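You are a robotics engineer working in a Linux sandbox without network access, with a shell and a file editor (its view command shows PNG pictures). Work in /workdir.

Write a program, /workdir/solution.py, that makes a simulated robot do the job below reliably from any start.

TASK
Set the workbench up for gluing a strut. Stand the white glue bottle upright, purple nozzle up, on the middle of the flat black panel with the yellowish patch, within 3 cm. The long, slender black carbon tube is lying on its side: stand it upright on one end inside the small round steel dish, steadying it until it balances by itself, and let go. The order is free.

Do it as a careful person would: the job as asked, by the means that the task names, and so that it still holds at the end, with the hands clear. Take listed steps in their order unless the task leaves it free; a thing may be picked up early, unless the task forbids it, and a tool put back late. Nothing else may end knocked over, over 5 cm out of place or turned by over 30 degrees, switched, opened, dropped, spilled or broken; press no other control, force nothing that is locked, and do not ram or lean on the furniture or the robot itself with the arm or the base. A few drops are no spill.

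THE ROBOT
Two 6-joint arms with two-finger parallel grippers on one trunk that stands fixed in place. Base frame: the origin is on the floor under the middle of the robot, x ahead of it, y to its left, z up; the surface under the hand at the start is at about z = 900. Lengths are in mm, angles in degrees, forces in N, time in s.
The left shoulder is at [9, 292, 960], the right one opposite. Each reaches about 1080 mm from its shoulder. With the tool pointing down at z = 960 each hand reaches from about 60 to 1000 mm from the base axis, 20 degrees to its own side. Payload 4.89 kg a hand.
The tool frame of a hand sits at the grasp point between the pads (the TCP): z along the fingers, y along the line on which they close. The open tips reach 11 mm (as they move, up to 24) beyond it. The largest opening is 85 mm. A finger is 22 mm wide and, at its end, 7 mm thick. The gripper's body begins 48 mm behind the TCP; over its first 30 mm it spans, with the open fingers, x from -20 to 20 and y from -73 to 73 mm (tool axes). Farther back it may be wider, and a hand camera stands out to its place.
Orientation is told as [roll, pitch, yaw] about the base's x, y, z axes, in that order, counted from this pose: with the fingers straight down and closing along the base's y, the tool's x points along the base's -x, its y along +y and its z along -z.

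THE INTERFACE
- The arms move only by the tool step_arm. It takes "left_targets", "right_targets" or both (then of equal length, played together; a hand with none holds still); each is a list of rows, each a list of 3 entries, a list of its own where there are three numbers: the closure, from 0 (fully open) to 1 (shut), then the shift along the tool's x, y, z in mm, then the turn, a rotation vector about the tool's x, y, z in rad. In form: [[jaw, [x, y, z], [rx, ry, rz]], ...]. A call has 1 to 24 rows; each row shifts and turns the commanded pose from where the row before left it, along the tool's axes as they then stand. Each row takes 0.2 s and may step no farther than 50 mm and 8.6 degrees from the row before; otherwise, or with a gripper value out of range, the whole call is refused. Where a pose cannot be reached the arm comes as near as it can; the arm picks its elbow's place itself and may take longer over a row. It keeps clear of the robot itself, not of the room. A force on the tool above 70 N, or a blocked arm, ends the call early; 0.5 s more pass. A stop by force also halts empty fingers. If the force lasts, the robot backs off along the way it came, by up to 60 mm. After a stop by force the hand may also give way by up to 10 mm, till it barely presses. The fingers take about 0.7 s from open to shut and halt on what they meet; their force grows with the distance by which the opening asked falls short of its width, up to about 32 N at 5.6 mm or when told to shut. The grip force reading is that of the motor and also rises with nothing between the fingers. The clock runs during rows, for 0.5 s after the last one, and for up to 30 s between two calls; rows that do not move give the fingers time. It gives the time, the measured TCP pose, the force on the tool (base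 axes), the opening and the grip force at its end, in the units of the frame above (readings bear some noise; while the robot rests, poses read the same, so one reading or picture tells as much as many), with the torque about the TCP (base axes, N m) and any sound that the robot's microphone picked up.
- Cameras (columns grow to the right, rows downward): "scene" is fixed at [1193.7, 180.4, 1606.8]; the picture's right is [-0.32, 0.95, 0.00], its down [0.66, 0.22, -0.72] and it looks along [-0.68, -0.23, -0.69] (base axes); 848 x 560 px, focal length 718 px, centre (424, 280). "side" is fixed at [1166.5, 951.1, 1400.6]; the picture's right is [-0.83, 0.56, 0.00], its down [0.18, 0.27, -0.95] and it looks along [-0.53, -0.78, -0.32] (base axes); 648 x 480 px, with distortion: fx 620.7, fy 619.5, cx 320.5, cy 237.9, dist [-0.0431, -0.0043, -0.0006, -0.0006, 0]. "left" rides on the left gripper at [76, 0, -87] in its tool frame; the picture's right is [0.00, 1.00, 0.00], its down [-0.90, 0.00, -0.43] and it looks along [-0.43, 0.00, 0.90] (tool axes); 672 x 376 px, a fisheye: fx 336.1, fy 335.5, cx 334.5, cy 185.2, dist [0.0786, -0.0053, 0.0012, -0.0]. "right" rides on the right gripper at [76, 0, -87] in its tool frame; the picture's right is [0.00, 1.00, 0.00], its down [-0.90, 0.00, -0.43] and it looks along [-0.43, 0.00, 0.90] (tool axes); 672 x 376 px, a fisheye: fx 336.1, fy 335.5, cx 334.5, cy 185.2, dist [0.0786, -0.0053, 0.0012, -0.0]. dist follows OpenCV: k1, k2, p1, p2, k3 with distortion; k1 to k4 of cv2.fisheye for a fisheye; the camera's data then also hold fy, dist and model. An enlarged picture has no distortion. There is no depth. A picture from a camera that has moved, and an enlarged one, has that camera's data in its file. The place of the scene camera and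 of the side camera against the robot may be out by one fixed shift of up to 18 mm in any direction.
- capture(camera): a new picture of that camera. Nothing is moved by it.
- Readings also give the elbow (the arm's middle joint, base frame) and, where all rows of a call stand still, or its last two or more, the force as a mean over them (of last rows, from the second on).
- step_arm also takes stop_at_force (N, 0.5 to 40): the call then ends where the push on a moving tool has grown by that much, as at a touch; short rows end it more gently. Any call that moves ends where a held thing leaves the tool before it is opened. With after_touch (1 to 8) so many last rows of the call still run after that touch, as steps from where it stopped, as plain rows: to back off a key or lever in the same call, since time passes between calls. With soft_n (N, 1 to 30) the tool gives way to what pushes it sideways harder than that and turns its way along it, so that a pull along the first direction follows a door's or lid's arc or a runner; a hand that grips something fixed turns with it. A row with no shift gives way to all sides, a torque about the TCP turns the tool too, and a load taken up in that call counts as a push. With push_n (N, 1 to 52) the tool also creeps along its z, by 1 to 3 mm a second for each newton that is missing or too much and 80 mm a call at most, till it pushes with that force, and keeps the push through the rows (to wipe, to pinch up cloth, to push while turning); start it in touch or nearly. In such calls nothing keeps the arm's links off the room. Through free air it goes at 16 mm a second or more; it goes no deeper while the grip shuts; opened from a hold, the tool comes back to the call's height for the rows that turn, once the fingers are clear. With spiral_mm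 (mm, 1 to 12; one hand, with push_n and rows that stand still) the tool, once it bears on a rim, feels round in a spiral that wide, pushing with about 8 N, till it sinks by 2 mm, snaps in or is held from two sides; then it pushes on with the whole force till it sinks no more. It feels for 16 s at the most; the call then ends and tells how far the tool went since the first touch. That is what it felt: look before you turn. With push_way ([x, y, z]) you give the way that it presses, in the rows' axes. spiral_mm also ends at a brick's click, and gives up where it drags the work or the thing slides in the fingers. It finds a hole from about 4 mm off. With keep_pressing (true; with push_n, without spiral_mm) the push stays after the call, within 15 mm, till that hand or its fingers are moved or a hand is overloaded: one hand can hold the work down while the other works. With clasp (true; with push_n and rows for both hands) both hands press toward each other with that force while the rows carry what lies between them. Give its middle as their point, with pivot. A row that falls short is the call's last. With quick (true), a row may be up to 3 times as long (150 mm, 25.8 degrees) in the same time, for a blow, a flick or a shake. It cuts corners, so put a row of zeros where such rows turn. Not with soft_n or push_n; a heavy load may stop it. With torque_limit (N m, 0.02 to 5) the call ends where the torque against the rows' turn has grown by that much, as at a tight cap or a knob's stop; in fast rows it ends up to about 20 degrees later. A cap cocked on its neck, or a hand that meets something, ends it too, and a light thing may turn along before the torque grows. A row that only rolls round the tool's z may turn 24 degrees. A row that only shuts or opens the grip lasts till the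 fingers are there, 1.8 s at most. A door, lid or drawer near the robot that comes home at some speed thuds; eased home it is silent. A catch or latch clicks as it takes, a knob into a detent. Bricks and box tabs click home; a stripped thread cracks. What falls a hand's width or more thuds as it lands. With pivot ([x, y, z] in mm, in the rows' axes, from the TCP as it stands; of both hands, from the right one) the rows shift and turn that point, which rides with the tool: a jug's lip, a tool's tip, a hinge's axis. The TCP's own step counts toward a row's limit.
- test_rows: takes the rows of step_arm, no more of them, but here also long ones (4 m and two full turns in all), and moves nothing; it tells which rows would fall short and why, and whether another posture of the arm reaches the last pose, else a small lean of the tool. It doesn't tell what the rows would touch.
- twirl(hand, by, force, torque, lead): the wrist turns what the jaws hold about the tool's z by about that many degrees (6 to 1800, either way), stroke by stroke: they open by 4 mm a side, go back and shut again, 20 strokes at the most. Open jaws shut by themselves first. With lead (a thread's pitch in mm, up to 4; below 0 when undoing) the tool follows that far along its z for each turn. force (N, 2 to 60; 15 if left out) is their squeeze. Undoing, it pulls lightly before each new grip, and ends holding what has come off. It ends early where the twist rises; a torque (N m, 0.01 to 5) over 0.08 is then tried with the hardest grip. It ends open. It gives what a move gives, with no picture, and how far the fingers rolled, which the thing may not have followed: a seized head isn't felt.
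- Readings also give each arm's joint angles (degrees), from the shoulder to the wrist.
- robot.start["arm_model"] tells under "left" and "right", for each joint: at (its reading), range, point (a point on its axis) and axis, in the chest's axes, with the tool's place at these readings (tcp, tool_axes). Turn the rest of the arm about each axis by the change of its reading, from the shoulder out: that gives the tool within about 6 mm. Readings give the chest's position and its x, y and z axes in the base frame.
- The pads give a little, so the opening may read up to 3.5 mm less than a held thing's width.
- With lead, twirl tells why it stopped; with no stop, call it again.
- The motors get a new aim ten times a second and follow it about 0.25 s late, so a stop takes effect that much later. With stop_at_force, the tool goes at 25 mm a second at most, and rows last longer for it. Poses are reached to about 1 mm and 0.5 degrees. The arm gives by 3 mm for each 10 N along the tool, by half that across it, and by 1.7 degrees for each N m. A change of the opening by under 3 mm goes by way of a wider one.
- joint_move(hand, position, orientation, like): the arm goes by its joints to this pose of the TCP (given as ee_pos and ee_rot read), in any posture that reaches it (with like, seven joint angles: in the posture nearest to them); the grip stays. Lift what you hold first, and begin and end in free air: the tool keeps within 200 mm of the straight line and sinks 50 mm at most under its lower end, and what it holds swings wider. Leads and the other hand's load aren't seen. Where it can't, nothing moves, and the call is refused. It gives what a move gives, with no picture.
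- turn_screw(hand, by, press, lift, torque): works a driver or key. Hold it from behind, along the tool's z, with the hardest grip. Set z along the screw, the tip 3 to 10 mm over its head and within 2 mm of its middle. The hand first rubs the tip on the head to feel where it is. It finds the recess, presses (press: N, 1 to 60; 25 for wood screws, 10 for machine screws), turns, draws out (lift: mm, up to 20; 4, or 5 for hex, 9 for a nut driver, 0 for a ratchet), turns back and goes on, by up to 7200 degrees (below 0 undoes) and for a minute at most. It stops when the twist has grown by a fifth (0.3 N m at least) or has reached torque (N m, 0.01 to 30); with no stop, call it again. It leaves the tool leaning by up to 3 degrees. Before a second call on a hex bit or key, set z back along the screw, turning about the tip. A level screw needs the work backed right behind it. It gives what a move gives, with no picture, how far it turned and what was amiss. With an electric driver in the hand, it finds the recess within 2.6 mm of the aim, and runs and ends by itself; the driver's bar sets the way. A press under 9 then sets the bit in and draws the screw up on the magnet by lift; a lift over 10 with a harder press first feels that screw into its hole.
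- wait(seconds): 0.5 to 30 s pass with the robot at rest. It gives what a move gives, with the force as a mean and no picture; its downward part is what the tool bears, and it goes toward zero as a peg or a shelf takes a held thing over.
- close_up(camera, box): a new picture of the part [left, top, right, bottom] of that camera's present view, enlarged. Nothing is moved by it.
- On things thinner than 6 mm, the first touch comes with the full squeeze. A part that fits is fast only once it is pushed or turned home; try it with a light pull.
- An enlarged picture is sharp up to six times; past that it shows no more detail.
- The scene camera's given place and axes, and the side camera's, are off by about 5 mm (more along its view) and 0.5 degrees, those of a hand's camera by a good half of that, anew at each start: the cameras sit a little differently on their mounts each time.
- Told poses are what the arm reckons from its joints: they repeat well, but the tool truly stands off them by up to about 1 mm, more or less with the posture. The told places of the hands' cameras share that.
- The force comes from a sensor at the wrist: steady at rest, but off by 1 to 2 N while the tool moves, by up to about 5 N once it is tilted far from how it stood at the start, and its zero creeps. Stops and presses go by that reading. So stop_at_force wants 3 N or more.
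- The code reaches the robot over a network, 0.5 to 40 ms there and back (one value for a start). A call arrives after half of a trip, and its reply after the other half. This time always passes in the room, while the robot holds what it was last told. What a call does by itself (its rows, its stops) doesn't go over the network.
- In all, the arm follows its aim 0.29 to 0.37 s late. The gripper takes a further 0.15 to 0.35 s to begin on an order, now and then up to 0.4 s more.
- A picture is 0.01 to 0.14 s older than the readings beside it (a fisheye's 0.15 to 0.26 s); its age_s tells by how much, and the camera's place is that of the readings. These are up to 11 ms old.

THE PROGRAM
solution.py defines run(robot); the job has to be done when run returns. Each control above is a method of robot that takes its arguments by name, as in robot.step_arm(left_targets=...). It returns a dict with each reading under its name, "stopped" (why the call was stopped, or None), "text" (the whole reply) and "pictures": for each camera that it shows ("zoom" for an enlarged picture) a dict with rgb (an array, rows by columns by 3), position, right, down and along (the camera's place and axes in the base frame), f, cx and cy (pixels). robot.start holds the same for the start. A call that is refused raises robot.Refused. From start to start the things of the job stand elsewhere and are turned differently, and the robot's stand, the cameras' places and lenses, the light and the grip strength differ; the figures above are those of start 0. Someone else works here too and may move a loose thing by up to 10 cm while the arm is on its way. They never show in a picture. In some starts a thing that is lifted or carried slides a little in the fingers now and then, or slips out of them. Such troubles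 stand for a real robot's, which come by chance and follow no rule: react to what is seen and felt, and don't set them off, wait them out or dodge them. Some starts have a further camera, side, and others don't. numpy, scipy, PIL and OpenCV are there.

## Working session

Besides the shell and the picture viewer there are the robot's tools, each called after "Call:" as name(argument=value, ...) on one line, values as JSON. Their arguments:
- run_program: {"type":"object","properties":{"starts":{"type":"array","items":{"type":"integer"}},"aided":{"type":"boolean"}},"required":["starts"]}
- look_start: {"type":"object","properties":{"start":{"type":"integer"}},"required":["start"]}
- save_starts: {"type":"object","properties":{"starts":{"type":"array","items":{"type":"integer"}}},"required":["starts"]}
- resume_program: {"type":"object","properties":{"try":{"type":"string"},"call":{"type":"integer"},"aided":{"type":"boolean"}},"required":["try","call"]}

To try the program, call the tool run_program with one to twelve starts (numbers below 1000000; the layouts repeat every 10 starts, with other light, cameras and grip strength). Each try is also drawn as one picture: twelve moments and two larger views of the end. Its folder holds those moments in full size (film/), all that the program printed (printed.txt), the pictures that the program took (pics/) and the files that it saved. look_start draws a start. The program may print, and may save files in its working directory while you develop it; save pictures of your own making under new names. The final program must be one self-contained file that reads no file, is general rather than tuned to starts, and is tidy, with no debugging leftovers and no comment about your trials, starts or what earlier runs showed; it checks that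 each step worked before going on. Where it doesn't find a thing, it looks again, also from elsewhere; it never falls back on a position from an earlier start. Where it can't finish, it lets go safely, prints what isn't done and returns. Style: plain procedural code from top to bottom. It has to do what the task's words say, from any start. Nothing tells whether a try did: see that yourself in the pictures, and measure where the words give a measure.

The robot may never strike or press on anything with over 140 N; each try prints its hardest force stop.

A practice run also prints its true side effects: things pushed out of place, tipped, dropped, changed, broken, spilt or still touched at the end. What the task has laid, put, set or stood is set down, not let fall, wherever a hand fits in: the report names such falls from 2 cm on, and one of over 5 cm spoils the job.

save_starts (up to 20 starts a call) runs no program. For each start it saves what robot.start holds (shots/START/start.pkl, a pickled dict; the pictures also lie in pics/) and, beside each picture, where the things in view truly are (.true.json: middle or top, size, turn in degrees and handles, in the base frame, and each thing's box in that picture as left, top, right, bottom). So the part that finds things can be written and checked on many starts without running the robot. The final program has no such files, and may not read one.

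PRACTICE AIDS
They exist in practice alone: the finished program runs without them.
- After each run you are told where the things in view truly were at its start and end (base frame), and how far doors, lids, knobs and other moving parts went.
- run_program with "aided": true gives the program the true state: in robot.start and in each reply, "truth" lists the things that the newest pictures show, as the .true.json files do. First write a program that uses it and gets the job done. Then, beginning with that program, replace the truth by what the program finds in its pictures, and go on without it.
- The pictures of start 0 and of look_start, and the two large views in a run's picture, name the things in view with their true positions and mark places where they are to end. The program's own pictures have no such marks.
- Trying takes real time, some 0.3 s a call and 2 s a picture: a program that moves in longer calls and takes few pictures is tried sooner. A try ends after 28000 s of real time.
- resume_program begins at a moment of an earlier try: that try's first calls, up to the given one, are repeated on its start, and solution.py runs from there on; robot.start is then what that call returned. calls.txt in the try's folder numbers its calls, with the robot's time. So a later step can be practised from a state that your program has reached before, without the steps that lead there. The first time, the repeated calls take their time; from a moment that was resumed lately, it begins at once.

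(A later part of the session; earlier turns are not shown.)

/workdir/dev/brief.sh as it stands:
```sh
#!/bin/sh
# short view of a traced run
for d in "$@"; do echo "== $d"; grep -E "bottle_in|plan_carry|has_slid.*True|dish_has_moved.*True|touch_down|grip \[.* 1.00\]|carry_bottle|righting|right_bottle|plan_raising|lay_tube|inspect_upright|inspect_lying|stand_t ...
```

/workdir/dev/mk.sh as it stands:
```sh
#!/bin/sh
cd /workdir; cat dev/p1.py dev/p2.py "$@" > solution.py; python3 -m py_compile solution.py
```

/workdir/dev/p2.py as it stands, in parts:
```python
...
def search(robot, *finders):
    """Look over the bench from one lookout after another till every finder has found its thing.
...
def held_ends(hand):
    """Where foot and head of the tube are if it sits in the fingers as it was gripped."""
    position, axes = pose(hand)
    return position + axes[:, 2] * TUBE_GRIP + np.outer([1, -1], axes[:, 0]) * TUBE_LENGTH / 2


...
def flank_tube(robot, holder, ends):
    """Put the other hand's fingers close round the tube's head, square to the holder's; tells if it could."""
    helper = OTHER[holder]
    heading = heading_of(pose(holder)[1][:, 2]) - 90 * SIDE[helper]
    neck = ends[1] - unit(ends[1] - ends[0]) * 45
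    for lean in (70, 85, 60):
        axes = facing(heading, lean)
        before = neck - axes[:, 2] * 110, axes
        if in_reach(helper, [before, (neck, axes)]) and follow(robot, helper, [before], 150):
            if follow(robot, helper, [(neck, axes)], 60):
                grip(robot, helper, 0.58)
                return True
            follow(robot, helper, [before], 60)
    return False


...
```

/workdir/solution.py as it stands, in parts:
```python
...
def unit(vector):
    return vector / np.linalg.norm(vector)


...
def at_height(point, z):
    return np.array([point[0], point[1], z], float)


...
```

Call:
run_program(starts=[200,201,202,203,204,205,206,207,208,209])

```text
start 200: the program ran to its end; ended at 389 s after 280 calls; force stops 0; side effects: none; picture: runs/026_start200/film.png
truly, at the start (base frame, mm): glue bottle middle [619.0, -366.0, 987.0], turned 172.0 degrees; carbon panel middle [700.0, 272.0, 902.0], turned -7.0 degrees; carbon tube middle [603.0, -50.0, 911.0], turned -90.0 degrees; steel dish middle [740.0, -20.0, 921.0], turned -90.0 degrees; shrink sleeve middle [830.0, -484.0, 904.0], slid to -0.0 (shut -12.0, open 76.0); spliced lead middle [835.0, -515.0, 904.0], turned -81.0 degrees; clamped circuit board middle [870.0, -290.0, 909.0], turned -90.0 degrees; short red lead middle [870.0, -253.0, 916.0], turned -90.0 degrees
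truly, at the end (base frame, mm): glue bottle middle [695.0, 268.0, 991.0], turned 95.0 degrees; carbon panel middle [700.0, 272.0, 902.0], turned -7.0 degrees; carbon tube middle [739.0, -17.0, 1107.0], turned -146.0 degrees; steel dish middle [740.0, -20.0, 921.0], turned -90.0 degrees
truly, parts that move: shrink sleeve slides from -12 (shut) to 76 (open) mm: -0 at the start, -0 to -0 on the way, -0 at the end; outer jig screw turns from 0 (shut) to 612 (open) degrees: 0 at the start, 0 to 0 on the way, 0 at the end; hot air switch turns from 0 (shut) to 24 (open) degrees: -0 at the start, -0 to -0 on the way, -0 at the end; near jig screw turns from 0 (shut) to 612 (open) degrees: 0 at the start, 0 to 0 on the way, 0 at the end; wrench thumb screw turns from -315 (shut) to 1440 (open) degrees: 0 at the start, 0 to 0 on the way, 0 at the end; wrench jaw slides from -4 (shut) to 16 (open) mm: 0 at the start, 0 to 0 on the way, 0 at the end
The glue bottle stands on the panel.
The tube stands in the dish.

start 201: the program ran to its end; ended at 224 s after 163 calls; force stops 0; side effects: none; picture: runs/026_start201/film.png
truly, at the start (base frame, mm): glue bottle middle [625.0, -384.0, 987.0], turned -39.0 degrees; carbon panel middle [638.0, 274.0, 902.0], turned 38.0 degrees; carbon tube middle [603.0, -100.0, 911.0], turned -90.0 degrees; steel dish middle [740.0, -70.0, 921.0], turned -90.0 degrees
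truly, at the end (base frame, mm): glue bottle middle [634.0, 270.0, 991.0], turned -87.0 degrees; carbon panel middle [638.0, 274.0, 902.0], turned 38.0 degrees; carbon tube middle [735.0, -69.0, 1107.0], turned -159.0 degrees; steel dish middle [740.0, -70.0, 921.0], turned -90.0 degrees
truly, parts that move: shrink sleeve slides from -12 (shut) to 76 (open) mm: -0 at the start, -0 to -0 on the way, -0 at the end; outer jig screw turns from 0 (shut) to 612 (open) degrees: 0 at the start, 0 to 0 on the way, 0 at the end; near jig screw turns from 0 (shut) to 612 (open) degrees: 0 at the start, 0 to 0 on the way, 0 at the end; hot air switch turns from 0 (shut) to 24 (open) degrees: -0 at the start, -0 to -0 on the way, -0 at the end
The glue bottle stands on the panel.
The tube stands in the dish.

start 202: the program ran to its end; ended at 328 s after 230 calls; force stops 0; side effects: none; picture: runs/026_start202/film.png
truly, at the start (base frame, mm): glue bottle middle [730.0, -147.0, 987.0], turned -136.0 degrees; carbon panel middle [742.0, 425.0, 902.0], turned -108.0 degrees; carbon tube middle [653.0, -50.0, 911.0], turned -90.0 degrees; steel dish middle [790.0, -20.0, 921.0], turned -90.0 degrees
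truly, at the end (base frame, mm): glue bottle middle [736.0, 420.0, 991.0], turned -93.0 degrees; carbon panel middle [742.0, 425.0, 902.0], turned -108.0 degrees; carbon tube middle [789.0, -20.0, 1107.0], turned -149.0 degrees; steel dish middle [790.0, -20.0, 921.0], turned -90.0 degrees
truly, parts that move: shrink sleeve slides from -12 (shut) to 76 (open) mm: -0 at the start, -0 to -0 on the way, -0 at the end; outer jig screw turns from 0 (shut) to 612 (open) degrees: 0 at the start, 0 to 0 on the way, 0 at the end; near jig screw turns from 0 (shut) to 612 (open) degrees: 0 at the start, 0 to 0 on the way, 0 at the end; wrench thumb screw turns from -315 (shut) to 1440 (open) degrees: 0 at the start, 0 to 0 on the way, 0 at the end; wrench jaw slides from -4 (shut) to 16 (open) mm: 0 at the start, 0 to 0 on the way, 0 at the end
The glue bottle stands on the panel.
The tube stands in the dish.

start 203: the program ran to its end; ended at 219 s after 158 calls; force stops 0; side effects: none; picture: runs/026_start203/film.png
truly, at the start (base frame, mm): glue bottle middle [710.0, -283.0, 987.0], turned -108.0 degrees; carbon panel middle [639.0, 349.0, 902.0], turned -76.0 degrees; carbon tube middle [553.0, -50.0, 911.0], turned -90.0 degrees; steel dish middle [690.0, -20.0, 921.0], turned -90.0 degrees; brushless motor middle [820.0, 90.0, 923.0], turned -90.0 degrees; outer jig screw middle [816.0, -136.0, 924.0], turned to 0.0 degrees (shut 0.0, open 612.0); short red lead middle [820.0, -253.0, 916.0], turned -90.0 degrees; clamped circuit board middle [820.0, -290.0, 909.0], turned -90.0 degrees; carbon motor plate middle [820.0, -100.0, 921.0], turned -97.0 degrees; assembly jig middle [820.0, -100.0, 910.0], turned -97.0 degrees; near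 jig screw middle [824.0, -64.0, 924.0], turned to 0.0 degrees (shut 0.0, open 612.0)
truly, at the end (base frame, mm): glue bottle middle [635.0, 351.0, 991.0], turned -87.0 degrees; carbon panel middle [639.0, 349.0, 902.0], turned -76.0 degrees; carbon tube middle [688.0, -21.0, 1107.0], turned -143.0 degrees; steel dish middle [690.0, -20.0, 921.0], turned -90.0 degrees
truly, parts that move: outer jig screw turns from 0 (shut) to 612 (open) degrees: 0 at the start, 0 to 0 on the way, 0 at the end; near jig screw turns from 0 (shut) to 612 (open) degrees: 0 at the start, 0 to 0 on the way, 0 at the end; shrink sleeve slides from -12 (shut) to 76 (open) mm: -0 at the start, -0 to -0 on the way, -0 at the end; hot air switch turns from 0 (shut) to 24 (open) degrees: -0 at the start, -0 to -0 on the way, -0 at the end; wrench thumb screw turns from -315 (shut) to 1440 (open) degrees: 0 at the start, 0 to 0 on the way, 0 at the end; wrench jaw slides from -4 (shut) to 16 (open) mm: 0 at the start, 0 to 0 on the way, 0 at the end
The glue bottle stands on the panel.
The tube stands in the dish.

start 204: the program ran to its end; ended at 215 s after 150 calls; force stops 0; side effects: none; picture: runs/026_start204/film.png
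truly, at the start (base frame, mm): glue bottle middle [669.0, -188.0, 987.0], turned 12.0 degrees; carbon panel middle [610.0, 313.0, 902.0], turned 1.0 degrees; carbon tube middle [553.0, -100.0, 911.0], turned -90.0 degrees; steel dish middle [690.0, -70.0, 921.0], turned -90.0 degrees; outer jig screw middle [816.0, -186.0, 924.0], turned to 0.0 degrees (shut 0.0, open 612.0); brushless motor middle [820.0, 40.0, 923.0], turned -90.0 degrees; carbon motor plate middle [820.0, -150.0, 921.0], turned -97.0 degrees; short red lead middle [820.0, -303.0, 916.0], turned -90.0 degrees; assembly jig middle [820.0, -150.0, 910.0], turned -97.0 degrees; near jig screw middle [824.0, -114.0, 924.0], turned to 0.0 degrees (shut 0.0, open 612.0); clamped circuit board middle [820.0, -340.0, 909.0], turned -90.0 degrees
truly, at the end (base frame, mm): glue bottle middle [611.0, 314.0, 991.0], turned 90.0 degrees; carbon panel middle [610.0, 313.0, 902.0], turned 1.0 degrees; carbon tube middle [686.0, -68.0, 1107.0], turned -160.0 degrees; steel dish middle [690.0, -70.0, 921.0], turned -90.0 degrees
truly, parts that move: outer jig screw turns from 0 (shut) to 612 (open) degrees: 0 at the start, 0 to 0 on the way, 0 at the end; near jig screw turns from 0 (shut) to 612 (open) degrees: 0 at the start, 0 to 0 on the way, 0 at the end; wrench thumb screw turns from -315 (shut) to 1440 (open) degrees: 0 at the start, 0 to 0 on the way, 0 at the end; wrench jaw slides from -4 (shut) to 16 (open) mm: 0 at the start, 0 to 0 on the way, 0 at the end
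The glue bottle stands on the panel.
The tube stands in the dish.

start 205: the program ran to its end; ended at 245 s after 171 calls; force stops 0; side effects: none; picture: runs/026_start205/film.png
truly, at the start (base frame, mm): glue bottle middle [777.0, -478.0, 987.0], turned -148.0 degrees; carbon panel middle [646.0, 339.0, 902.0], turned -166.0 degrees; carbon tube middle [653.0, -50.0, 911.0], turned -90.0 degrees; steel dish middle [790.0, -20.0, 921.0], turned -90.0 degrees
truly, at the end (base frame, mm): glue bottle middle [642.0, 345.0, 991.0], turned -86.0 degrees; carbon panel middle [646.0, 339.0, 902.0], turned -166.0 degrees; carbon tube middle [788.0, -18.0, 1107.0], turned -155.0 degrees; steel dish middle [790.0, -20.0, 921.0], turned -90.0 degrees
truly, parts that move: shrink sleeve slides from -12 (shut) to 76 (open) mm: -0 at the start, -0 to -0 on the way, -0 at the end; hot air switch turns from 0 (shut) to 24 (open) degrees: -0 at the start, -0 to -0 on the way, -0 at the end; bench scale tare button slides from 0 (shut) to 2 (open) mm: -0 at the start, -0 to -0 on the way, -0 at the end; outer jig screw turns from 0 (shut) to 612 (open) degrees: 0 at the start, 0 to 0 on the way, 0 at the end; near jig screw turns from 0 (shut) to 612 (open) degrees: 0 at the start, 0 to 0 on the way, 0 at the end
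The glue bottle stands on the panel.
The tube stands in the dish.

start 206: the program ran to its end; ended at 226 s after 164 calls; force stops 0; side effects: none; picture: runs/026_start206/film.png
truly, at the start (base frame, mm): glue bottle middle [611.0, -424.0, 987.0], turned -22.0 degrees; carbon panel middle [638.0, 208.0, 902.0], turned 15.0 degrees; carbon tube middle [653.0, -100.0, 911.0], turned -90.0 degrees; steel dish middle [790.0, -70.0, 921.0], turned -90.0 degrees; short red lead middle [920.0, -303.0, 916.0], turned -90.0 degrees
truly, at the end (base frame, mm): glue bottle middle [635.0, 209.0, 991.0], turned -86.0 degrees; carbon panel middle [638.0, 208.0, 902.0], turned 15.0 degrees; carbon tube middle [787.0, -69.0, 1107.0], turned -139.0 degrees; steel dish middle [790.0, -70.0, 921.0], turned -90.0 degrees
truly, parts that move: shrink sleeve slides from -12 (shut) to 76 (open) mm: -0 at the start, -0 to -0 on the way, -0 at the end; outer jig screw turns from 0 (shut) to 612 (open) degrees: 0 at the start, 0 to 0 on the way, 0 at the end; hot air switch turns from 0 (shut) to 24 (open) degrees: -0 at the start, -0 to -0 on the way, -0 at the end; near jig screw turns from 0 (shut) to 612 (open) degrees: 0 at the start, 0 to 0 on the way, 0 at the end
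The glue bottle stands on the panel.
The tube stands in the dish.

start 207: the program ran to its end; ended at 235 s after 168 calls; force stops 0; side effects: none; picture: runs/026_start207/film.png
truly, at the start (base frame, mm): glue bottle middle [541.0, -212.0, 987.0], turned 68.0 degrees; carbon panel middle [626.0, 300.0, 902.0], turned 164.0 degrees; carbon tube middle [603.0, -50.0, 911.0], turned -90.0 degrees; steel dish middle [740.0, -20.0, 921.0], turned -90.0 degrees; carbon motor plate middle [870.0, -100.0, 921.0], turned -97.0 degrees
truly, at the end (base frame, mm): glue bottle middle [616.0, 299.0, 991.0], turned 92.0 degrees; carbon panel middle [626.0, 300.0, 902.0], turned 164.0 degrees; carbon tube middle [738.0, -16.0, 1107.0], turned -136.0 degrees; steel dish middle [740.0, -20.0, 921.0], turned -90.0 degrees
truly, parts that move: shrink sleeve slides from -12 (shut) to 76 (open) mm: -0 at the start, -0 to -0 on the way, -0 at the end; hot air switch turns from 0 (shut) to 24 (open) degrees: -0 at the start, -0 to -0 on the way, -0 at the end; outer jig screw turns from 0 (shut) to 612 (open) degrees: 0 at the start, 0 to 0 on the way, 0 at the end; near jig screw turns from 0 (shut) to 612 (open) degrees: 0 at the start, 0 to 0 on the way, 0 at the end
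The glue bottle stands on the panel.
The tube stands in the dish.

start 208: the program ran to its end; ended at 357 s after 256 calls; force stops 0; side effects: none; picture: runs/026_start208/film.png
truly, at the start (base frame, mm): glue bottle middle [698.0, -476.0, 987.0], turned -53.0 degrees; carbon panel middle [654.0, 410.0, 902.0], turned 140.0 degrees; carbon tube middle [603.0, -50.0, 911.0], turned -90.0 degrees; steel dish middle [740.0, -20.0, 921.0], turned -90.0 degrees; brushless motor middle [870.0, 90.0, 923.0], turned -90.0 degrees
truly, at the end (base frame, mm): glue bottle middle [656.0, 410.0, 991.0], turned -89.0 degrees; carbon panel middle [654.0, 410.0, 902.0], turned 140.0 degrees; carbon tube middle [737.0, -20.0, 1107.0], turned -168.0 degrees; steel dish middle [740.0, -20.0, 921.0], turned -90.0 degrees
truly, parts that move: shrink sleeve slides from -12 (shut) to 76 (open) mm: -0 at the start, -0 to -0 on the way, -0 at the end; hot air switch turns from 0 (shut) to 24 (open) degrees: -0 at the start, -0 to -0 on the way, -0 at the end; outer jig screw turns from 0 (shut) to 612 (open) degrees: 0 at the start, 0 to 0 on the way, 0 at the end; near jig screw turns from 0 (shut) to 612 (open) degrees: 0 at the start, 0 to 0 on the way, 0 at the end; wrench thumb screw turns from -315 (shut) to 1440 (open) degrees: 0 at the start, 0 to 0 on the way, 0 at the end; wrench jaw slides from -4 (shut) to 16 (open) mm: 0 at the start, 0 to 0 on the way, 0 at the end
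The glue bottle stands on the panel.
The tube stands in the dish.

start 209: the program ran to its end; ended at 264 s after 193 calls; force stops 0; side effects: none; picture: runs/026_start209/film.png
truly, at the start (base frame, mm): glue bottle middle [710.0, -454.0, 987.0], turned 51.0 degrees; carbon panel middle [655.0, 445.0, 902.0], turned 119.0 degrees; carbon tube middle [603.0, 0.0, 911.0], turned -90.0 degrees; steel dish middle [740.0, 30.0, 921.0], turned -90.0 degrees
truly, at the end (base frame, mm): glue bottle middle [654.0, 437.0, 991.0], turned 93.0 degrees; carbon panel middle [655.0, 445.0, 902.0], turned 119.0 degrees; carbon tube middle [742.0, 30.0, 1107.0], turned -159.0 degrees; steel dish middle [740.0, 30.0, 921.0], turned -90.0 degrees
truly, parts that move: shrink sleeve slides from -12 (shut) to 76 (open) mm: -0 at the start, -0 to -0 on the way, -0 at the end; bench scale tare button slides from 0 (shut) to 2 (open) mm: -0 at the start, -0 to -0 on the way, -0 at the end; throttle dial turns from 0 (shut) to 270 (open) degrees: 0 at the start, 0 to 0 on the way, 0 at the end; hot air switch turns from 0 (shut) to 24 (open) degrees: -0 at the start, -0 to -0 on the way, -0 at the end; outer jig screw turns from 0 (shut) to 612 (open) degrees: 0 at the start, 0 to 0 on the way, 0 at the end; near jig screw turns from 0 (shut) to 612 (open) degrees: 0 at the start, 0 to 0 on the way, 0 at the end; wrench thumb screw turns from -315 (shut) to 1440 (open) degrees: 0 at the start, 0 to 0 on the way, 0 at the end; wrench jaw slides from -4 (shut) to 16 (open) mm: 0 at the start, 0 to 0 on the way, 0 at the end
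The glue bottle stands on the panel.
The tube stands in the dish.
```

```bash
cd /workdir && python3 - <<'EOF'
import re,numpy as np
fin={200:(739,-17),201:(735,-69),202:(789,-20),203:(688,-21),204:(686,-68),205:(788,-18),206:(787,-69),207:(738,-16),208:(737,-20),209:(742,30)}
for s,p in fin.items():
    L=open(f'runs/026_start{s}/log.txt').read().splitlines()
    i=[k for k,l in enumerate(L) if 'flank_tube' in l][0]
    at=np.array(eval(re.search(r' at (\[.*?\])',L[i-1]).group(1)))
    d=at[:2]-p
    slid=sum('has_slid' in l and l.rstrip().endswith('True') for l in L)
    carries=sum(' carry_bottle' in l for l in L)
    print(s,L[i].split('->')[1],'cage off across %.1f along %.1f z %.0f'%(d@[.707,.707],d@[.707,-.707],at[2]),'| slid',slid,'carries',carries,'righting',sum('right_bottle' in l for l in L),'pickups',sum('pick_up_tube' in l for l in L))
EOF
dev/brief.sh runs/026_start200 | head -90
```

```text
200  True cage off across -4.0 along 1.7 z 1262 | slid 3 carries 8 righting 0 pickups 1
201  True cage off across -3.8 along 4.0 z 1262 | slid 0 carries 2 righting 0 pickups 1
202  True cage off across -3.5 along 5.5 z 1261 | slid 2 carries 6 righting 0 pickups 1
203  True cage off across 3.6 along 0.9 z 1262 | slid 0 carries 2 righting 0 pickups 1
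204  True cage off across 2.1 along -0.5 z 1262 | slid 0 carries 2 righting 0 pickups 1
205  True cage off across -0.5 along -2.5 z 1262 | slid 0 carries 2 righting 0 pickups 1
206  True cage off across -3.0 along 0.1 z 1261 | slid 0 carries 2 righting 0 pickups 1
207  True cage off across -1.1 along 0.4 z 1262 | slid 0 carries 2 righting 0 pickups 1
208  True cage off across 3.5 along -0.5 z 1262 | slid 3 carries 6 righting 0 pickups 1
209  True cage off across -7.9 along 1.0 z 1262 | slid 0 carries 3 righting 0 pickups 1
== runs/026_start200
10.4  bottle_in  -> {cap:[618.7, -367.7, 1042.0]  upright:True rise:90.00 heading:174}
10.4   plan_carry  -> [right R[0, 0, -6] R[0, 0, -90] [15: [[618.7, -367.7] True] .. [[670.0, 75.0] True]]]
19.3   grip [right 1.00] -> 29.20 at [620.0, -367.0, 1049.6] w29.2 F[-0.2, 0.4, 0.0] 
23.0   follow [right [[[618.7, -367.7, 1068.0] R[0, 0, -90]]] 25] -> False at [619.5, -367.6, 1069.4] w29.2 F[-0.2, 0.2, -2.9] stop6
25.1   touch_down [right 29.40 10] -> True at [619.5, -367.5, 1069.4] w29.2 F[-0.3, 0.1, -2.2] stop3
28.4  carry_bottle  -> None
36.8  bottle_in  -> {cap:[619.4, -367.4, 1042.0]  upright:True rise:90.00 heading:162}
36.8   plan_carry  -> [right R[0, 0, -18] R[0, 0, -90] [15: [[619.4, -367.4] True] .. [[670.0, 75.0] True]]]
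45.3   grip [right 1.00] -> 29.20 at [620.0, -367.4, 1049.5] w29.2 F[0.2, 0.6, -0.2] 
47.9   SLID
50.6   touch_down [right 28.70 10] -> True at [619.8, -367.2, 1064.9] w28.7 F[-0.1, -0.1, 0.4] stop3
55.0  carry_bottle  -> None
63.4  bottle_in  -> {cap:[619.4, -367.3, 1042.0]  upright:True rise:90.00 heading:159}
63.4   plan_carry  -> [right R[0, 0, -21] R[0, 0, -90] [15: [[619.4, -367.3] True] .. [[670.0, 75.0] True]]]
72.1   grip [right 1.00] -> 29.20 at [619.9, -367.3, 1050.3] w29.2 F[0.0, 0.4, 0.5] 
83.8   follow [right [[[682.5, -305.0, 1068.0] R[0, 0, -90]]] 25] -> False at [665.6, -321.3, 1069.0] w28.7 F[0.6, 0.4, -0.8] stop7
85.9   touch_down [right 29.00 10] -> True at [665.4, -321.3, 1069.0] w28.7 F[-0.1, 0.5, -2.8] stop3
89.2  carry_bottle  -> None
98.4  bottle_in  -> {cap:[663.3, -323.3, 1042.0]  upright:True rise:90.00 heading:84}
98.4   plan_carry  -> [right R[0, 0, 84] R[0, 0, 90] [14: [[663.3, -323.3] True] .. [[672.5, 80.0] True]]]
109.2   grip [right 1.00] -> 29.60 at [664.8, -320.2, 1051.0] w29.6 F[0.2, 0.3, 0.3] 
114.7   follow [right [[[690.0, -292.5, 1068.0] R[0, 0, 90]]] 25] -> False at [684.2, -299.5, 1069.1] w29.2 F[0.5, 0.8, 0.3] stop9
116.8   touch_down [right 29.10 10] -> True at [684.4, -299.5, 1069.1] w29.2 F[-0.1, 0.1, 0.7] stop3
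120.1  carry_bottle  -> None
129.3  bottle_in  -> {cap:[677.1, -305.7, 1042.0]  upright:True rise:90.00 heading:90}
129.3   plan_carry  -> [right R[0, 0, 90] R[0, 0, 90] [13: [[677.1, -305.7] True] .. [[670.0, 75.0] True]]]
140.1   grip [right 1.00] -> 29.20 at [677.9, -302.2, 1049.6] w29.2 F[-0.1, 0.6, 0.1] 
141.8   SLID
144.1   touch_down [right 28.20 10] -> True at [678.0, -302.8, 1068.2] w29.2 F[-0.5, 0.8, -2.1] stop3
147.6  carry_bottle  -> None
156.8  bottle_in  -> {cap:[676.8, -306.0, 1042.0]  upright:True rise:90.00 heading:90}
156.8   plan_carry  -> [right R[0, 0, 90] R[0, 0, 90] [13: [[676.8, -306.0] True] .. [[670.0, 75.0] True]]]
168.3   grip [right 1.00] -> 29.20 at [677.3, -303.2, 1050.3] w29.2 F[-0.5, 0.2, 0.1] 
201.8   touch_down [right 28.30 10] -> True at [669.8, 74.7, 1050.5] w29.2 F[-0.1, 0.7, -1.9] stop3
205.3  carry_bottle  -> None
214.9  bottle_in  -> {cap:[666.9, 73.5, 1042.0]  upright:True rise:90.00 heading:90}
214.9   plan_carry  -> [left R[0, 0, 90] R[0, 0, 90] [8: [[666.9, 73.5] True] .. [[695.0, 267.5] True]]]
226.1   grip [left 1.00] -> 29.20 at [669.5, 72.5, 1049.4] w29.2 F[-1.0, 0.6, 1.0] 
227.9   SLID
230.1   touch_down [left 27.70 10] -> True at [669.7, 72.8, 1067.7] w29.2 F[-0.1, 0.1, -2.8] stop3
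233.4  carry_bottle  -> None
243.1  bottle_in  -> {cap:[665.6, 73.8, 1042.0]  upright:True rise:90.00 heading:90}
243.1   plan_carry  -> [left R[0, 0, 90] R[0, 0, 90] [8: [[665.6, 73.8] True] .. [[695.0, 267.5] True]]]
254.4   grip [left 1.00] -> 29.60 at [668.5, 73.3, 1050.3] w29.6 F[-0.5, 0.4, 0.2] 
274.7   touch_down [left 28.10 10] -> True at [694.5, 268.1, 1056.3] w29.2 F[-0.6, 0.5, -1.9] stop3
278.0  carry_bottle  -> None
287.2  bottle_in  -> {cap:[694.4, 268.3, 1042.0]  upright:True rise:90.00 heading:93}
287.2 place_bottle  -> True
296.1  inspect_lying_tube  -> [[604.9, -252.5, 911.0], [602.9, 147.5, 911.0]]
296.1  plan_raising  -> [right [[604.9, -252.5, 911.0], [602.9, 147.5, 911.0]] 45]
308.7   touch_down [right 17.90 7] -> True at [604.6, -52.3, 920.9] w51.2 F[-1.0, 0.5, 0.5] stop3
311.2   grip [right 1.00] -> 21.60 at [604.5, -52.4, 925.1] w21.6 F[-0.3, 0.1, 0.1] 
325.4   upright tilt 0.20 off 138.3
335.3   upright tilt 0.51 off 1.2
348.3   touch_down [right 40 5] -> True at [728.9, -28.9, 1105.2] w21.6 F[-0.7, 0.1, -1.4] stop4
354.1   upright tilt 0.56 off 1.3
386.6  upright tilt 0.20 off 1.8
386.6 stand_tube  -> True
389.1 bottle_is_on_panel  -> True
```

```bash
cd /workdir && python3 - <<'EOF'
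import re,numpy as np
fin={200:(739,-17),201:(735,-69),202:(789,-20),203:(688,-21),204:(686,-68),205:(788,-18),206:(787,-69),207:(738,-16),208:(737,-20),209:(742,30)}
a=np.array([.7071,.7071]);b=np.array([.7071,-.7071])
for s,p in fin.items():
    L=open(f'runs/026_start{s}/log.txt').read().splitlines()
    i=[k for k,l in enumerate(L) if 'flank_tube' in l][0]
    cage=np.array(eval(re.search(r' at (\[.*?\])',L[i-1]).group(1)))[:2]
    hold=np.array(eval(re.search(r' at (\[.*?\])',L[i+1]).group(1)))[:2]+13*a
    e=np.array(eval(re.search(r'-> (\[\[.*\]\])',[l for l in L[:i] if 'seat_tube' in l][-1]).group(1)))
    lean=(e[1]-e[0])[:2]/400
    for name,q in (('vision',cage),('vis.foot',e[0][:2]),('holder',hold),('mean',(hold+cage)/2)):
        d=q-p;print(f'{name} {d@a:5.1f} {d@b:5.1f}',end=' | ')
    print('lean@355 %.1f %.1f'%(355*lean@a,355*lean@b),s)
EOF
```

```text
vision  -4.0   1.7 | vis.foot  -0.4  -0.1 | holder  -1.9   1.3 | mean  -2.9   1.5 | lean@355 -2.8 1.9 200
vision  -3.8   4.0 | vis.foot  -3.0   2.5 | holder  -1.1   0.3 | mean  -2.5   2.1 | lean@355 -1.3 1.2 201
vision  -3.5   5.5 | vis.foot  -3.2   2.5 | holder  -1.2   1.9 | mean  -2.4   3.7 | lean@355 -0.2 2.9 202
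vision   3.6   0.9 | vis.foot   5.4   1.6 | holder  -1.6   0.1 | mean   1.0   0.5 | lean@355 -0.9 0.0 203
vision   2.1  -0.5 | vis.foot  -0.6   0.8 | holder   0.3  -0.1 | mean   1.2  -0.3 | lean@355 2.6 -1.2 204
vision  -0.5  -2.5 | vis.foot  -0.7  -0.7 | holder  -1.6  -0.6 | mean  -1.1  -1.6 | lean@355 0.6 -1.3 205
vision  -3.0   0.1 | vis.foot   0.5  -0.1 | holder  -4.0  -0.7 | mean  -3.5  -0.3 | lean@355 -2.9 0.4 206
vision  -1.1   0.4 | vis.foot  -5.2  -0.1 | holder   1.1  -0.1 | mean   0.0   0.1 | lean@355 3.8 -0.5 207
vision   3.5  -0.5 | vis.foot   3.9  -2.1 | holder   1.1   0.4 | mean   2.3  -0.0 | lean@355 0.4 1.5 208
vision  -7.9   1.0 | vis.foot  -2.6   0.4 | holder  -3.1   0.5 | mean  -5.5   0.7 | lean@355 -4.8 1.1 209
```

```bash
cd /workdir && python3 - <<'EOF'
s = open('dev/p2.py').read()
a = "    neck = ends[1] - unit(ends[1] - ends[0]) * 45\n"
b = "    neck = at_height(held_ends(holder).mean(0), ends[1][2] - 45)\n"
assert a in s; s = s.replace(a, b)
open('dev/p2.py', 'w').write(s)
EOF
dev/mk.sh; sed -n '/^def seat_tube/,$p' solution.py; echo ----; awk 'length>118{print FILENAME": "FNR": "length}' solution.py; python3 -m pyflakes solution.py 2>&1 | head; python3 - <<'EOF'
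import ast,re
src=open('/workdir/solution.py').read();t=ast.parse(src)
names=[n.name for n in t.body if isinstance(n,ast.FunctionDef)]
for n in t.body:
    if isinstance(n,ast.Assign):
        for x in ast.walk(n.targets[0]):
            if isinstance(x,ast.Name): names.append(x.id)
print('unused:',[n for n in names if len(re.findall(r'\b'+n+r'\b',src))<2])
print('files/truth:',re.findall(r'open\(|truth|imwrite|pickle',src))
EOF
```

```text
def seat_tube(robot, hand, dish):
    """Set the held tube on the middle of the dish's floor till it is seen plumb; gives its ends, or None."""
    ends, touching = held_ends(hand), False
    for _ in range(9):
        seen = inspect_upright_tube(robot, hand, ends, dish) if opening(hand) > TUBE_RADIUS else None
        if seen is None:
            break
        ends, dish = seen
        if touching and tilt_of(ends) < 1.4 and gap(ends[0], dish) < 11:
            return ends + UP * (dish[2] - ends[0][2])
        position, axes = pose(hand)
        in_hand = (ends - position) @ axes
        plumb = turned(np.cross(unit(ends[1] - ends[0]), UP) * (tilt_of(ends) > 0.9)) @ axes
        seated = dish - plumb @ in_hand[0]
        over = seated + UP * CARRY_HIGH
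        poses = [(at_height(position, over[2]), axes), (over, plumb)]
        if not in_reach(hand, [*poses, (seated, plumb)]):
            break
        follow(robot, hand, poses, 60)
        touching = False
        if gap(ends[0], dish) < 25 and tilt_of(ends) < 4:
            follow(robot, hand, [(seated + UP * 8, plumb)], 20, force=4)
            touching = touch_down(robot, hand, 40, 5)
        position, axes = pose(hand)
        ends = position + in_hand @ axes.T
    shift_by(robot, hand, UP * max(0, dish[2] + CARRY_HIGH - ends[0][2]))
    return None


def flank_tube(robot, holder, ends):
    """Put the other hand's fingers close round the tube's head, square to the holder's; tells if it could."""
    helper = OTHER[holder]
    heading = heading_of(pose(holder)[1][:, 2]) - 90 * SIDE[helper]
    neck = at_height(held_ends(holder).mean(0), ends[1][2] - 45)
    for lean in (70, 85, 60):
        axes = facing(heading, lean)
        before = neck - axes[:, 2] * 110, axes
        if in_reach(helper, [before, (neck, axes)]) and follow(robot, helper, [before], 150):
            if follow(robot, helper, [(neck, axes)], 60):
                grip(robot, helper, 0.58)
                return True
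            follow(robot, helper, [before], 60)
    return False


def release_tube(robot, holder, ends):
    """Let the tube go, steady it between the fingers of both hands till it is still, and draw them back.

    Fingers that open can flick the tube out past their tips, which is the way that the other hand bars.
    """
    hands = [holder, OTHER[holder]] if flank_tube(robot, holder, ends) else [holder]
    grip(robot, holder, 0.67, pause=4.0)
    for hand in hands:
        grip(robot, hand, 0.0, pause=1.0)
        shift_by(robot, hand, -pose(hand)[1][:, 2] * 110, 60)


def stand_tube(robot):
    """Pick the tube up and stand it in the dish, until it is seen to stand there by itself."""
    for _ in range(6):
        (ends, dish), _ = search(robot, lying_tube_in, dish_in)
        if ends is None or dish is None:
            return False
        ends = inspect_lying_tube(robot, ends)
        park(robot, "left")
        plan = None if ends is None else plan_raising(ends, dish)
        if plan is None:
            continue
        hand, ends, heading = plan
        park(robot, OTHER[hand])
        poses = pick_up_tube(robot, hand, ends, heading)
        if poses is None:
            continue
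        ends = seat_tube(robot, hand, dish)
        if ends is None:
            park(robot, OTHER[hand])
            lay_tube_back(robot, hand, poses)
            continue
        release_tube(robot, hand, ends)
        park(robot, hand)
        seen = inspect_upright_tube(robot, hand, ends, ends[0])
        if seen and tilt_of(seen[0]) < 3 and gap(seen[0][0], seen[1]) < DISH_RADIUS - TUBE_RADIUS:
            standing["tube"] = at_height(seen[0][1], dish[2] + TUBE_LENGTH), TUBE_RADIUS + 30
            return True
    return False


# ---------------------------------------------------------------- the job

def bottle_is_on_panel(robot):
    (cap, panel), _ = search(robot, rough_cap_in, panel_in)
    return cap is not None and panel is not None and gap(cap, panel[0]) < 24


def run(robot):
    now.update(robot.start)
    jaw.update(left=0.0, right=0.0)
    standing.clear()
    bottle_placed = place_bottle(robot)
    tube_stands = stand_tube(robot)
    if bottle_placed and not bottle_is_on_panel(robot):
        bottle_placed = place_bottle(robot)
    for hand in SIDE:
        park(robot, hand)
    print("The glue bottle stands on the panel." if bottle_placed
          else "Not done: the glue bottle does not stand on the middle of the panel.")
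    print("The tube stands in the dish." if tube_stands
          else "Not done: the tube does not stand in the dish.")
----
solution.py: 685: 119
solution.py: 799: 119
python3.13: No module named pyflakes
unused: ['run']
files/truth: []
```

```bash
cd /workdir && cat dev/force.py; cat dev/shuffle.py
```

```text
# ---- development harness: forces rarely used branches
_real_run=run
LAY={(619,-366):0,(625,-384):1,(730,-147):2,(710,-283):3,(669,-188):4,(777,-478):5,(611,-424):6,(541,-212):7,(698,-476):8,(710,-454):9}
def run(robot):
    G=globals()
    T={t['name']:np.array(t['centre']) for t in robot.start['truth'] if 'centre' in t}
    lay=LAY[min(LAY,key=lambda k:gap(k,T['glue bottle']))];n=[0]
    if lay==0:
        real=inspect_upright_tube
        def w(*a):
            n[0]+=1;r=real(*a);return None if n[0]==3 else r
        G['inspect_upright_tube']=w
    if lay==9:
        real=in_reach
        G['in_reach']=lambda h,p:(h=='left' or len(p)<12) and real(h,p)
    if lay in(3,5):
        real=poses_in_reach;lean={3:20,5:35}[lay]
        G['poses_in_reach']=lambda h,p:0 if len(p)>2 and abs(p[1][0][2]-HOVER)<.1 and -p[0][1][2,2]>np.cos(np.radians(lean-2)) else real(h,p)
    if lay==6:
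        real=panel_in
        def w(v):
            r=real(v);return (r[0]+[0,40,0],r[1]) if r and 'tube' not in standing else r
        G['panel_in']=w
    if lay==8:
        real=release_tube
        def w(robot,h):
            n[0]+=1
            if n[0]>1: return real(robot,h)
            p,R=pose(h);Q=turned([np.radians(9),0,0]);f=held_ends(h)[0]
            follow(robot,h,[(f+Q@(p-f)+UP*2,Q@R)],30);grip(robot,h,0.0);shift_by(robot,h,-pose(h)[1][:,2]*110,200)
        G['release_tube']=w
    _real_run(robot)


# ---- development harness: moves the tube or the dish, spoils first sightings, then runs the real program
_real_run=run
LAY={(619,-366):0,(625,-384):1,(730,-147):2,(710,-283):3,(669,-188):4,(777,-478):5,(611,-424):6,(541,-212):7,(698,-476):8,(710,-454):9}
SC={0:('t',-20,90,15),1:('d',-50,85,0),2:('d',0,100,0),3:('t',40,-90,-5),4:('d',10,100,0),5:('t',-50,0,-25),6:('d',0,-100,0),7:('t',0,100,0),8:('t',0,-90,-30),9:('d',-40,90,0)}
def _once(name,fn):
    real=globals()[name];done=[]
    def w(*a):
        r=real(*a)
        if not done and r is not None: done.append(1);r=fn(r);_log.write('SPOILT '+name+'\n')
        return r
    globals()[name]=w
def run(robot):
    now.update(robot.start)
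    T={t['name']:np.array(t['centre']) for t in robot.start['truth'] if 'centre' in t}
    lay=LAY[min(LAY,key=lambda k:gap(k,T['glue bottle']))];kind,dx,dy,dr=SC[lay]
    h='left';park(robot,'right');d=np.array([dx,dy,0.])
    if kind=='t':
        p=at_height(T['carbon tube'],924);R=facing(90);R2=facing(90+dr);j=0.4
    else:
        p=at_height(T['steel dish']+[0,46,0],942);R=R2=facing(0);j=0.5
    if p[1]+dy<-120: h='right';park(robot,'left')
    grip(robot,h,j)
    follow(robot,h,[(p+UP*200,R),(p+UP*30,R)]);follow(robot,h,[(p,R)],25,force=6);grip(robot,h,1.0)
    follow(robot,h,[(p+UP*15,R),(p+d+UP*15,R2)],50);touch_down(robot,h,25,7);grip(robot,h,j,0.6);rise_to(robot,h,1150);grip(robot,h,0)
    r=robot.capture(camera='scene')
    _log.write('KNOCKED '+str([(t['name'],t['centre'],t.get('yaw')) for t in r['truth'] if t['name'] in('glue bottle','carbon tube','steel dish')])+'\n')
    o=towards(lay*70)*[25,60,95][lay%3]
    _once('bottle_in',lambda b:{**b,'cap':b['cap']+o})
    _once('inspect_lying_tube',lambda e:e+o)
    robot.start.update(now)
    _real_run(robot)
```

```bash
cd /workdir && sed -i 's/^    now.update(robot.start)$/    now.update(robot.start); jaw.update(left=0.0, right=0.0)/' dev/shuffle.py && dev/mk.sh dev/trace.py dev/shuffle.py
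```

```text
(no output)
```

Call:
run_program(starts=[21,22,26,29], aided=true)

```text
start 21: the program ran to its end; ended at 270 s after 192 calls; force stops 0; side effects: sorting dish was pushed out of place; picture: runs/027_start21/film.png
truly, at the start (base frame, mm): glue bottle middle [625.0, -384.0, 987.0], turned -39.0 degrees; carbon panel middle [638.0, 274.0, 902.0], turned 38.0 degrees; carbon tube middle [603.0, -100.0, 911.0], turned -90.0 degrees; steel dish middle [740.0, -70.0, 921.0], turned -90.0 degrees
truly, at the end (base frame, mm): glue bottle middle [636.0, 275.0, 991.0], turned -93.0 degrees; carbon panel middle [638.0, 274.0, 902.0], turned 39.0 degrees; carbon tube middle [691.0, 25.0, 1107.0], turned -174.0 degrees; steel dish middle [690.0, 26.0, 921.0], turned -90.0 degrees
truly, parts that move: outer jig screw turns from 0 (shut) to 612 (open) degrees: 0 at the start, 0 to 0 on the way, 0 at the end; shrink sleeve slides from -12 (shut) to 76 (open) mm: -0 at the start, -0 to -0 on the way, -0 at the end; near jig screw turns from 0 (shut) to 612 (open) degrees: 0 at the start, 0 to 0 on the way, 0 at the end; hot air switch turns from 0 (shut) to 24 (open) degrees: -0 at the start, -0 to -0 on the way, -0 at the end; charger mode dial turns from 0 (shut) to 90 (open) degrees: 0 at the start, 0 to 0 on the way, 0 at the end; wrench thumb screw turns from -315 (shut) to 1440 (open) degrees: 0 at the start, 0 to 0 on the way, 0 at the end
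The glue bottle stands on the panel.
The tube stands in the dish.

start 22: the program ran to its end; ended at 281 s after 186 calls; force stops 0; side effects: sorting dish was pushed out of place; picture: runs/027_start22/film.png
truly, at the start (base frame, mm): glue bottle middle [730.0, -147.0, 987.0], turned -136.0 degrees; carbon panel middle [742.0, 425.0, 902.0], turned -108.0 degrees; carbon tube middle [653.0, -50.0, 911.0], turned -90.0 degrees; steel dish middle [790.0, -20.0, 921.0], turned -90.0 degrees
truly, at the end (base frame, mm): glue bottle middle [734.0, 421.0, 991.0], turned -88.0 degrees; carbon panel middle [742.0, 425.0, 902.0], turned -108.0 degrees; carbon tube middle [790.0, 94.0, 1107.0], turned -161.0 degrees; steel dish middle [790.0, 94.0, 921.0], turned -90.0 degrees
truly, parts that move: charger mode dial turns from 0 (shut) to 90 (open) degrees: 0 at the start, 0 to 0 on the way, 0 at the end; shrink sleeve slides from -12 (shut) to 76 (open) mm: -0 at the start, -0 to -0 on the way, -0 at the end; outer jig screw turns from 0 (shut) to 612 (open) degrees: 0 at the start, 0 to 0 on the way, 0 at the end; near jig screw turns from 0 (shut) to 612 (open) degrees: 0 at the start, 0 to 0 on the way, 0 at the end; wrench thumb screw turns from -315 (shut) to 1440 (open) degrees: 0 at the start, 0 to 0 on the way, 0 at the end; wrench jaw slides from -4 (shut) to 16 (open) mm: 0 at the start, 0 to 0 on the way, 0 at the end
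The glue bottle stands on the panel.
The tube stands in the dish.

start 26: the program ran to its end; ended at 266 s after 186 calls; force stops 0; side effects: none; picture: runs/027_start26/film.png
truly, at the start (base frame, mm): glue bottle middle [611.0, -424.0, 987.0], turned -22.0 degrees; carbon panel middle [638.0, 208.0, 902.0], turned 15.0 degrees; carbon tube middle [653.0, -100.0, 911.0], turned -90.0 degrees; steel dish middle [790.0, -70.0, 921.0], turned -90.0 degrees
truly, at the end (base frame, mm): glue bottle middle [637.0, 206.0, 991.0], turned -89.0 degrees; carbon panel middle [638.0, 208.0, 902.0], turned 15.0 degrees; carbon tube middle [791.0, -119.0, 1107.0], turned -147.0 degrees; steel dish middle [791.0, -119.0, 921.0], turned -103.0 degrees
truly, parts that move: shrink sleeve slides from -12 (shut) to 76 (open) mm: -0 at the start, -0 to -0 on the way, -0 at the end; outer jig screw turns from 0 (shut) to 612 (open) degrees: 0 at the start, 0 to 0 on the way, 0 at the end; hot air switch turns from 0 (shut) to 24 (open) degrees: -0 at the start, -0 to -0 on the way, -0 at the end; near jig screw turns from 0 (shut) to 612 (open) degrees: 0 at the start, 0 to 0 on the way, 0 at the end
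The glue bottle stands on the panel.
The tube stands in the dish.

start 29: the program ran to its end; ended at 283 s after 197 calls; force stops 0; side effects: sorting dish was pushed out of place; picture: runs/027_start29/film.png
truly, at the start (base frame, mm): glue bottle middle [710.0, -454.0, 987.0], turned 50.0 degrees; carbon panel middle [655.0, 445.0, 902.0], turned 119.0 degrees; carbon tube middle [603.0, 0.0, 911.0], turned -90.0 degrees; steel dish middle [740.0, 30.0, 921.0], turned -90.0 degrees; brushless motor middle [870.0, 140.0, 923.0], turned -90.0 degrees
truly, at the end (base frame, mm): glue bottle middle [656.0, 437.0, 991.0], turned 98.0 degrees; carbon panel middle [655.0, 445.0, 902.0], turned 119.0 degrees; carbon tube middle [693.0, 135.0, 1107.0], turned -127.0 degrees; steel dish middle [700.0, 131.0, 921.0], turned -91.0 degrees
truly, parts that move: charger mode dial turns from 0 (shut) to 90 (open) degrees: 0 at the start, 0 to 0 on the way, 0 at the end; shrink sleeve slides from -12 (shut) to 76 (open) mm: -0 at the start, -0 to -0 on the way, -0 at the end; hot air switch turns from 0 (shut) to 24 (open) degrees: -0 at the start, -0 to -0 on the way, -0 at the end; bench scale tare button slides from 0 (shut) to 2 (open) mm: -0 at the start, -0 to -0 on the way, -0 at the end; throttle dial turns from 0 (shut) to 270 (open) degrees: 0 at the start, 0 to 0 on the way, 0 at the end; outer jig screw turns from 0 (shut) to 612 (open) degrees: 0 at the start, 0 to 0 on the way, 0 at the end; charger start button slides from 0 (shut) to 3 (open) mm: -0 at the start, -0 to -0 on the way, -0 at the end; wrench thumb screw turns from -315 (shut) to 1440 (open) degrees: 0 at the start, 0 to 0 on the way, 0 at the end
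The glue bottle stands on the panel.
The tube stands in the dish.
```

```bash
cd /workdir && dev/mk.sh dev/trace.py dev/force.py
```

```text
(no output)
```

Call:
run_program(starts=[29], aided=true)

```text
start 29: the program ran to its end; ended at 241 s after 177 calls; force stops 0; side effects: none; picture: runs/028_start29/film.png
truly, at the start (base frame, mm): glue bottle middle [710.0, -454.0, 987.0], turned 50.0 degrees; carbon panel middle [655.0, 445.0, 902.0], turned 119.0 degrees; carbon tube middle [603.0, 0.0, 911.0], turned -90.0 degrees; steel dish middle [740.0, 30.0, 921.0], turned -90.0 degrees; brushless motor middle [870.0, 140.0, 923.0], turned -90.0 degrees
truly, at the end (base frame, mm): glue bottle middle [649.0, 443.0, 991.0], turned 90.0 degrees; carbon panel middle [655.0, 445.0, 902.0], turned 119.0 degrees; carbon tube middle [739.0, 28.0, 1107.0], turned 165.0 degrees; steel dish middle [740.0, 30.0, 921.0], turned -90.0 degrees
truly, parts that move: shrink sleeve slides from -12 (shut) to 76 (open) mm: -0 at the start, -0 to -0 on the way, -0 at the end; hot air switch turns from 0 (shut) to 24 (open) degrees: -0 at the start, -0 to -0 on the way, -0 at the end; bench scale tare button slides from 0 (shut) to 2 (open) mm: -0 at the start, -0 to -0 on the way, -0 at the end; throttle dial turns from 0 (shut) to 270 (open) degrees: 0 at the start, 0 to 0 on the way, 0 at the end; outer jig screw turns from 0 (shut) to 612 (open) degrees: 0 at the start, 0 to 0 on the way, 0 at the end; near jig screw turns from 0 (shut) to 612 (open) degrees: 0 at the start, 0 to 0 on the way, 0 at the end; wrench thumb screw turns from -315 (shut) to 1440 (open) degrees: 0 at the start, 0 to 0 on the way, 0 at the end; wrench jaw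 slides from -4 (shut) to 16 (open) mm: 0 at the start, 0 to 0 on the way, 0 at the end
The glue bottle stands on the panel.
The tube stands in the dish.
```

```bash
cd /workdir && dev/mk.sh && for d in runs/027_* runs/028_*; do echo "== $d"; grep -E "plan_raising" $d/log.txt | cut -c1-120; grep -B2 flank_tube $d/log.txt | cut -c1-170; done
```

```text
== runs/027_start21
166.4  plan_raising  -> [right [[619.1, -243.6, 911.0], [620.9, 156.4, 911.0]] 45]
179.3  plan_raising  -> [right [[598.9, -299.0, 911.0], [600.6, 101.0, 911.0]] 45]
240.2   follow [left [[[690.2, 23.0, 1262.0] R[0, -70, -45]]] 60] -> True at [690.0, 22.5, 1261.8] w85.3 F[2.4, 0.6, 1.0] 
241.9   grip [left 0.58] -> 36.40 at [689.9, 22.5, 1261.8] w36.4 F[2.6, 0.5, 1.4] 
241.9  flank_tube  -> True
== runs/027_start22
177.1  plan_raising  -> [right [[577.9, -185.9, 911.0], [576.8, 214.1, 911.0]] 45]
190.3  plan_raising  -> [right [[651.5, -246.5, 911.0], [650.0, 153.5, 911.0]] 45]
252.7   follow [left [[[787.8, 93.4, 1262.0] R[0, -70, -45]]] 60] -> True at [788.2, 92.3, 1261.4] w85.1 F[-3.3, 2.5, 3.2] 
254.1   grip [left 0.58] -> 35.60 at [788.1, 92.4, 1261.4] w35.6 F[-2.8, 2.2, 3.1] 
254.1  flank_tube  -> True
== runs/027_start26
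175.3  plan_raising  -> [right [[665.8, -276.9, 911.0], [666.6, 123.1, 911.0]] 45]
235.9   follow [left [[[790.8, -118.4, 1262.0] R[0, -70, -45]]] 60] -> True at [790.6, -118.1, 1261.1] w84.9 F[-0.4, -1.7, 1.2] 
237.5   grip [left 0.58] -> 35.70 at [790.5, -118.2, 1261.1] w35.7 F[0.0, -1.7, 1.3] 
237.5  flank_tube  -> True
== runs/027_start29
188.0  plan_raising  -> [right [[602.4, -223.5, 911.0], [602.2, 176.5, 911.0]] 45]
253.6   follow [left [[[691.9, 133.7, 1262.0] R[0, -70, -45]]] 60] -> True at [691.8, 133.8, 1261.7] w85.2 F[-3.4, 3.7, -2.6] 
255.5   grip [left 0.58] -> 36.40 at [691.8, 133.8, 1262.2] w36.4 F[-3.9, 3.5, -1.6] 
255.5  flank_tube  -> True
== runs/028_start29
146.7  plan_raising  -> [left [[602.5, 202.0, 911.0], [602.3, -198.0, 911.0]] -45]
211.3   follow [right [[[738.1, 28.3, 1262.0] R[0, -70, 45]]] 60] -> True at [738.1, 28.1, 1261.6] w85.2 F[1.4, -0.1, -0.7] 
212.7   grip [right 0.58] -> 35.60 at [738.1, 28.1, 1261.6] w35.6 F[1.1, 0.2, -0.6] 
212.7  flank_tube  -> True
```

```bash
cd /workdir && cat dev/p1.py dev/p2.py | cmp - solution.py && grep -c "development" solution.py; md5sum solution.py; tail -5 solution.py
```

```text
0
a35dd4bcd7d0f9a3c5ac2e22a0c2c76b  solution.py
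        park(robot, hand)
    print("The glue bottle stands on the panel." if bottle_placed
          else "Not done: the glue bottle does not stand on the middle of the panel.")
    print("The tube stands in the dish." if tube_stands
          else "Not done: the tube does not stand in the dish.")
```

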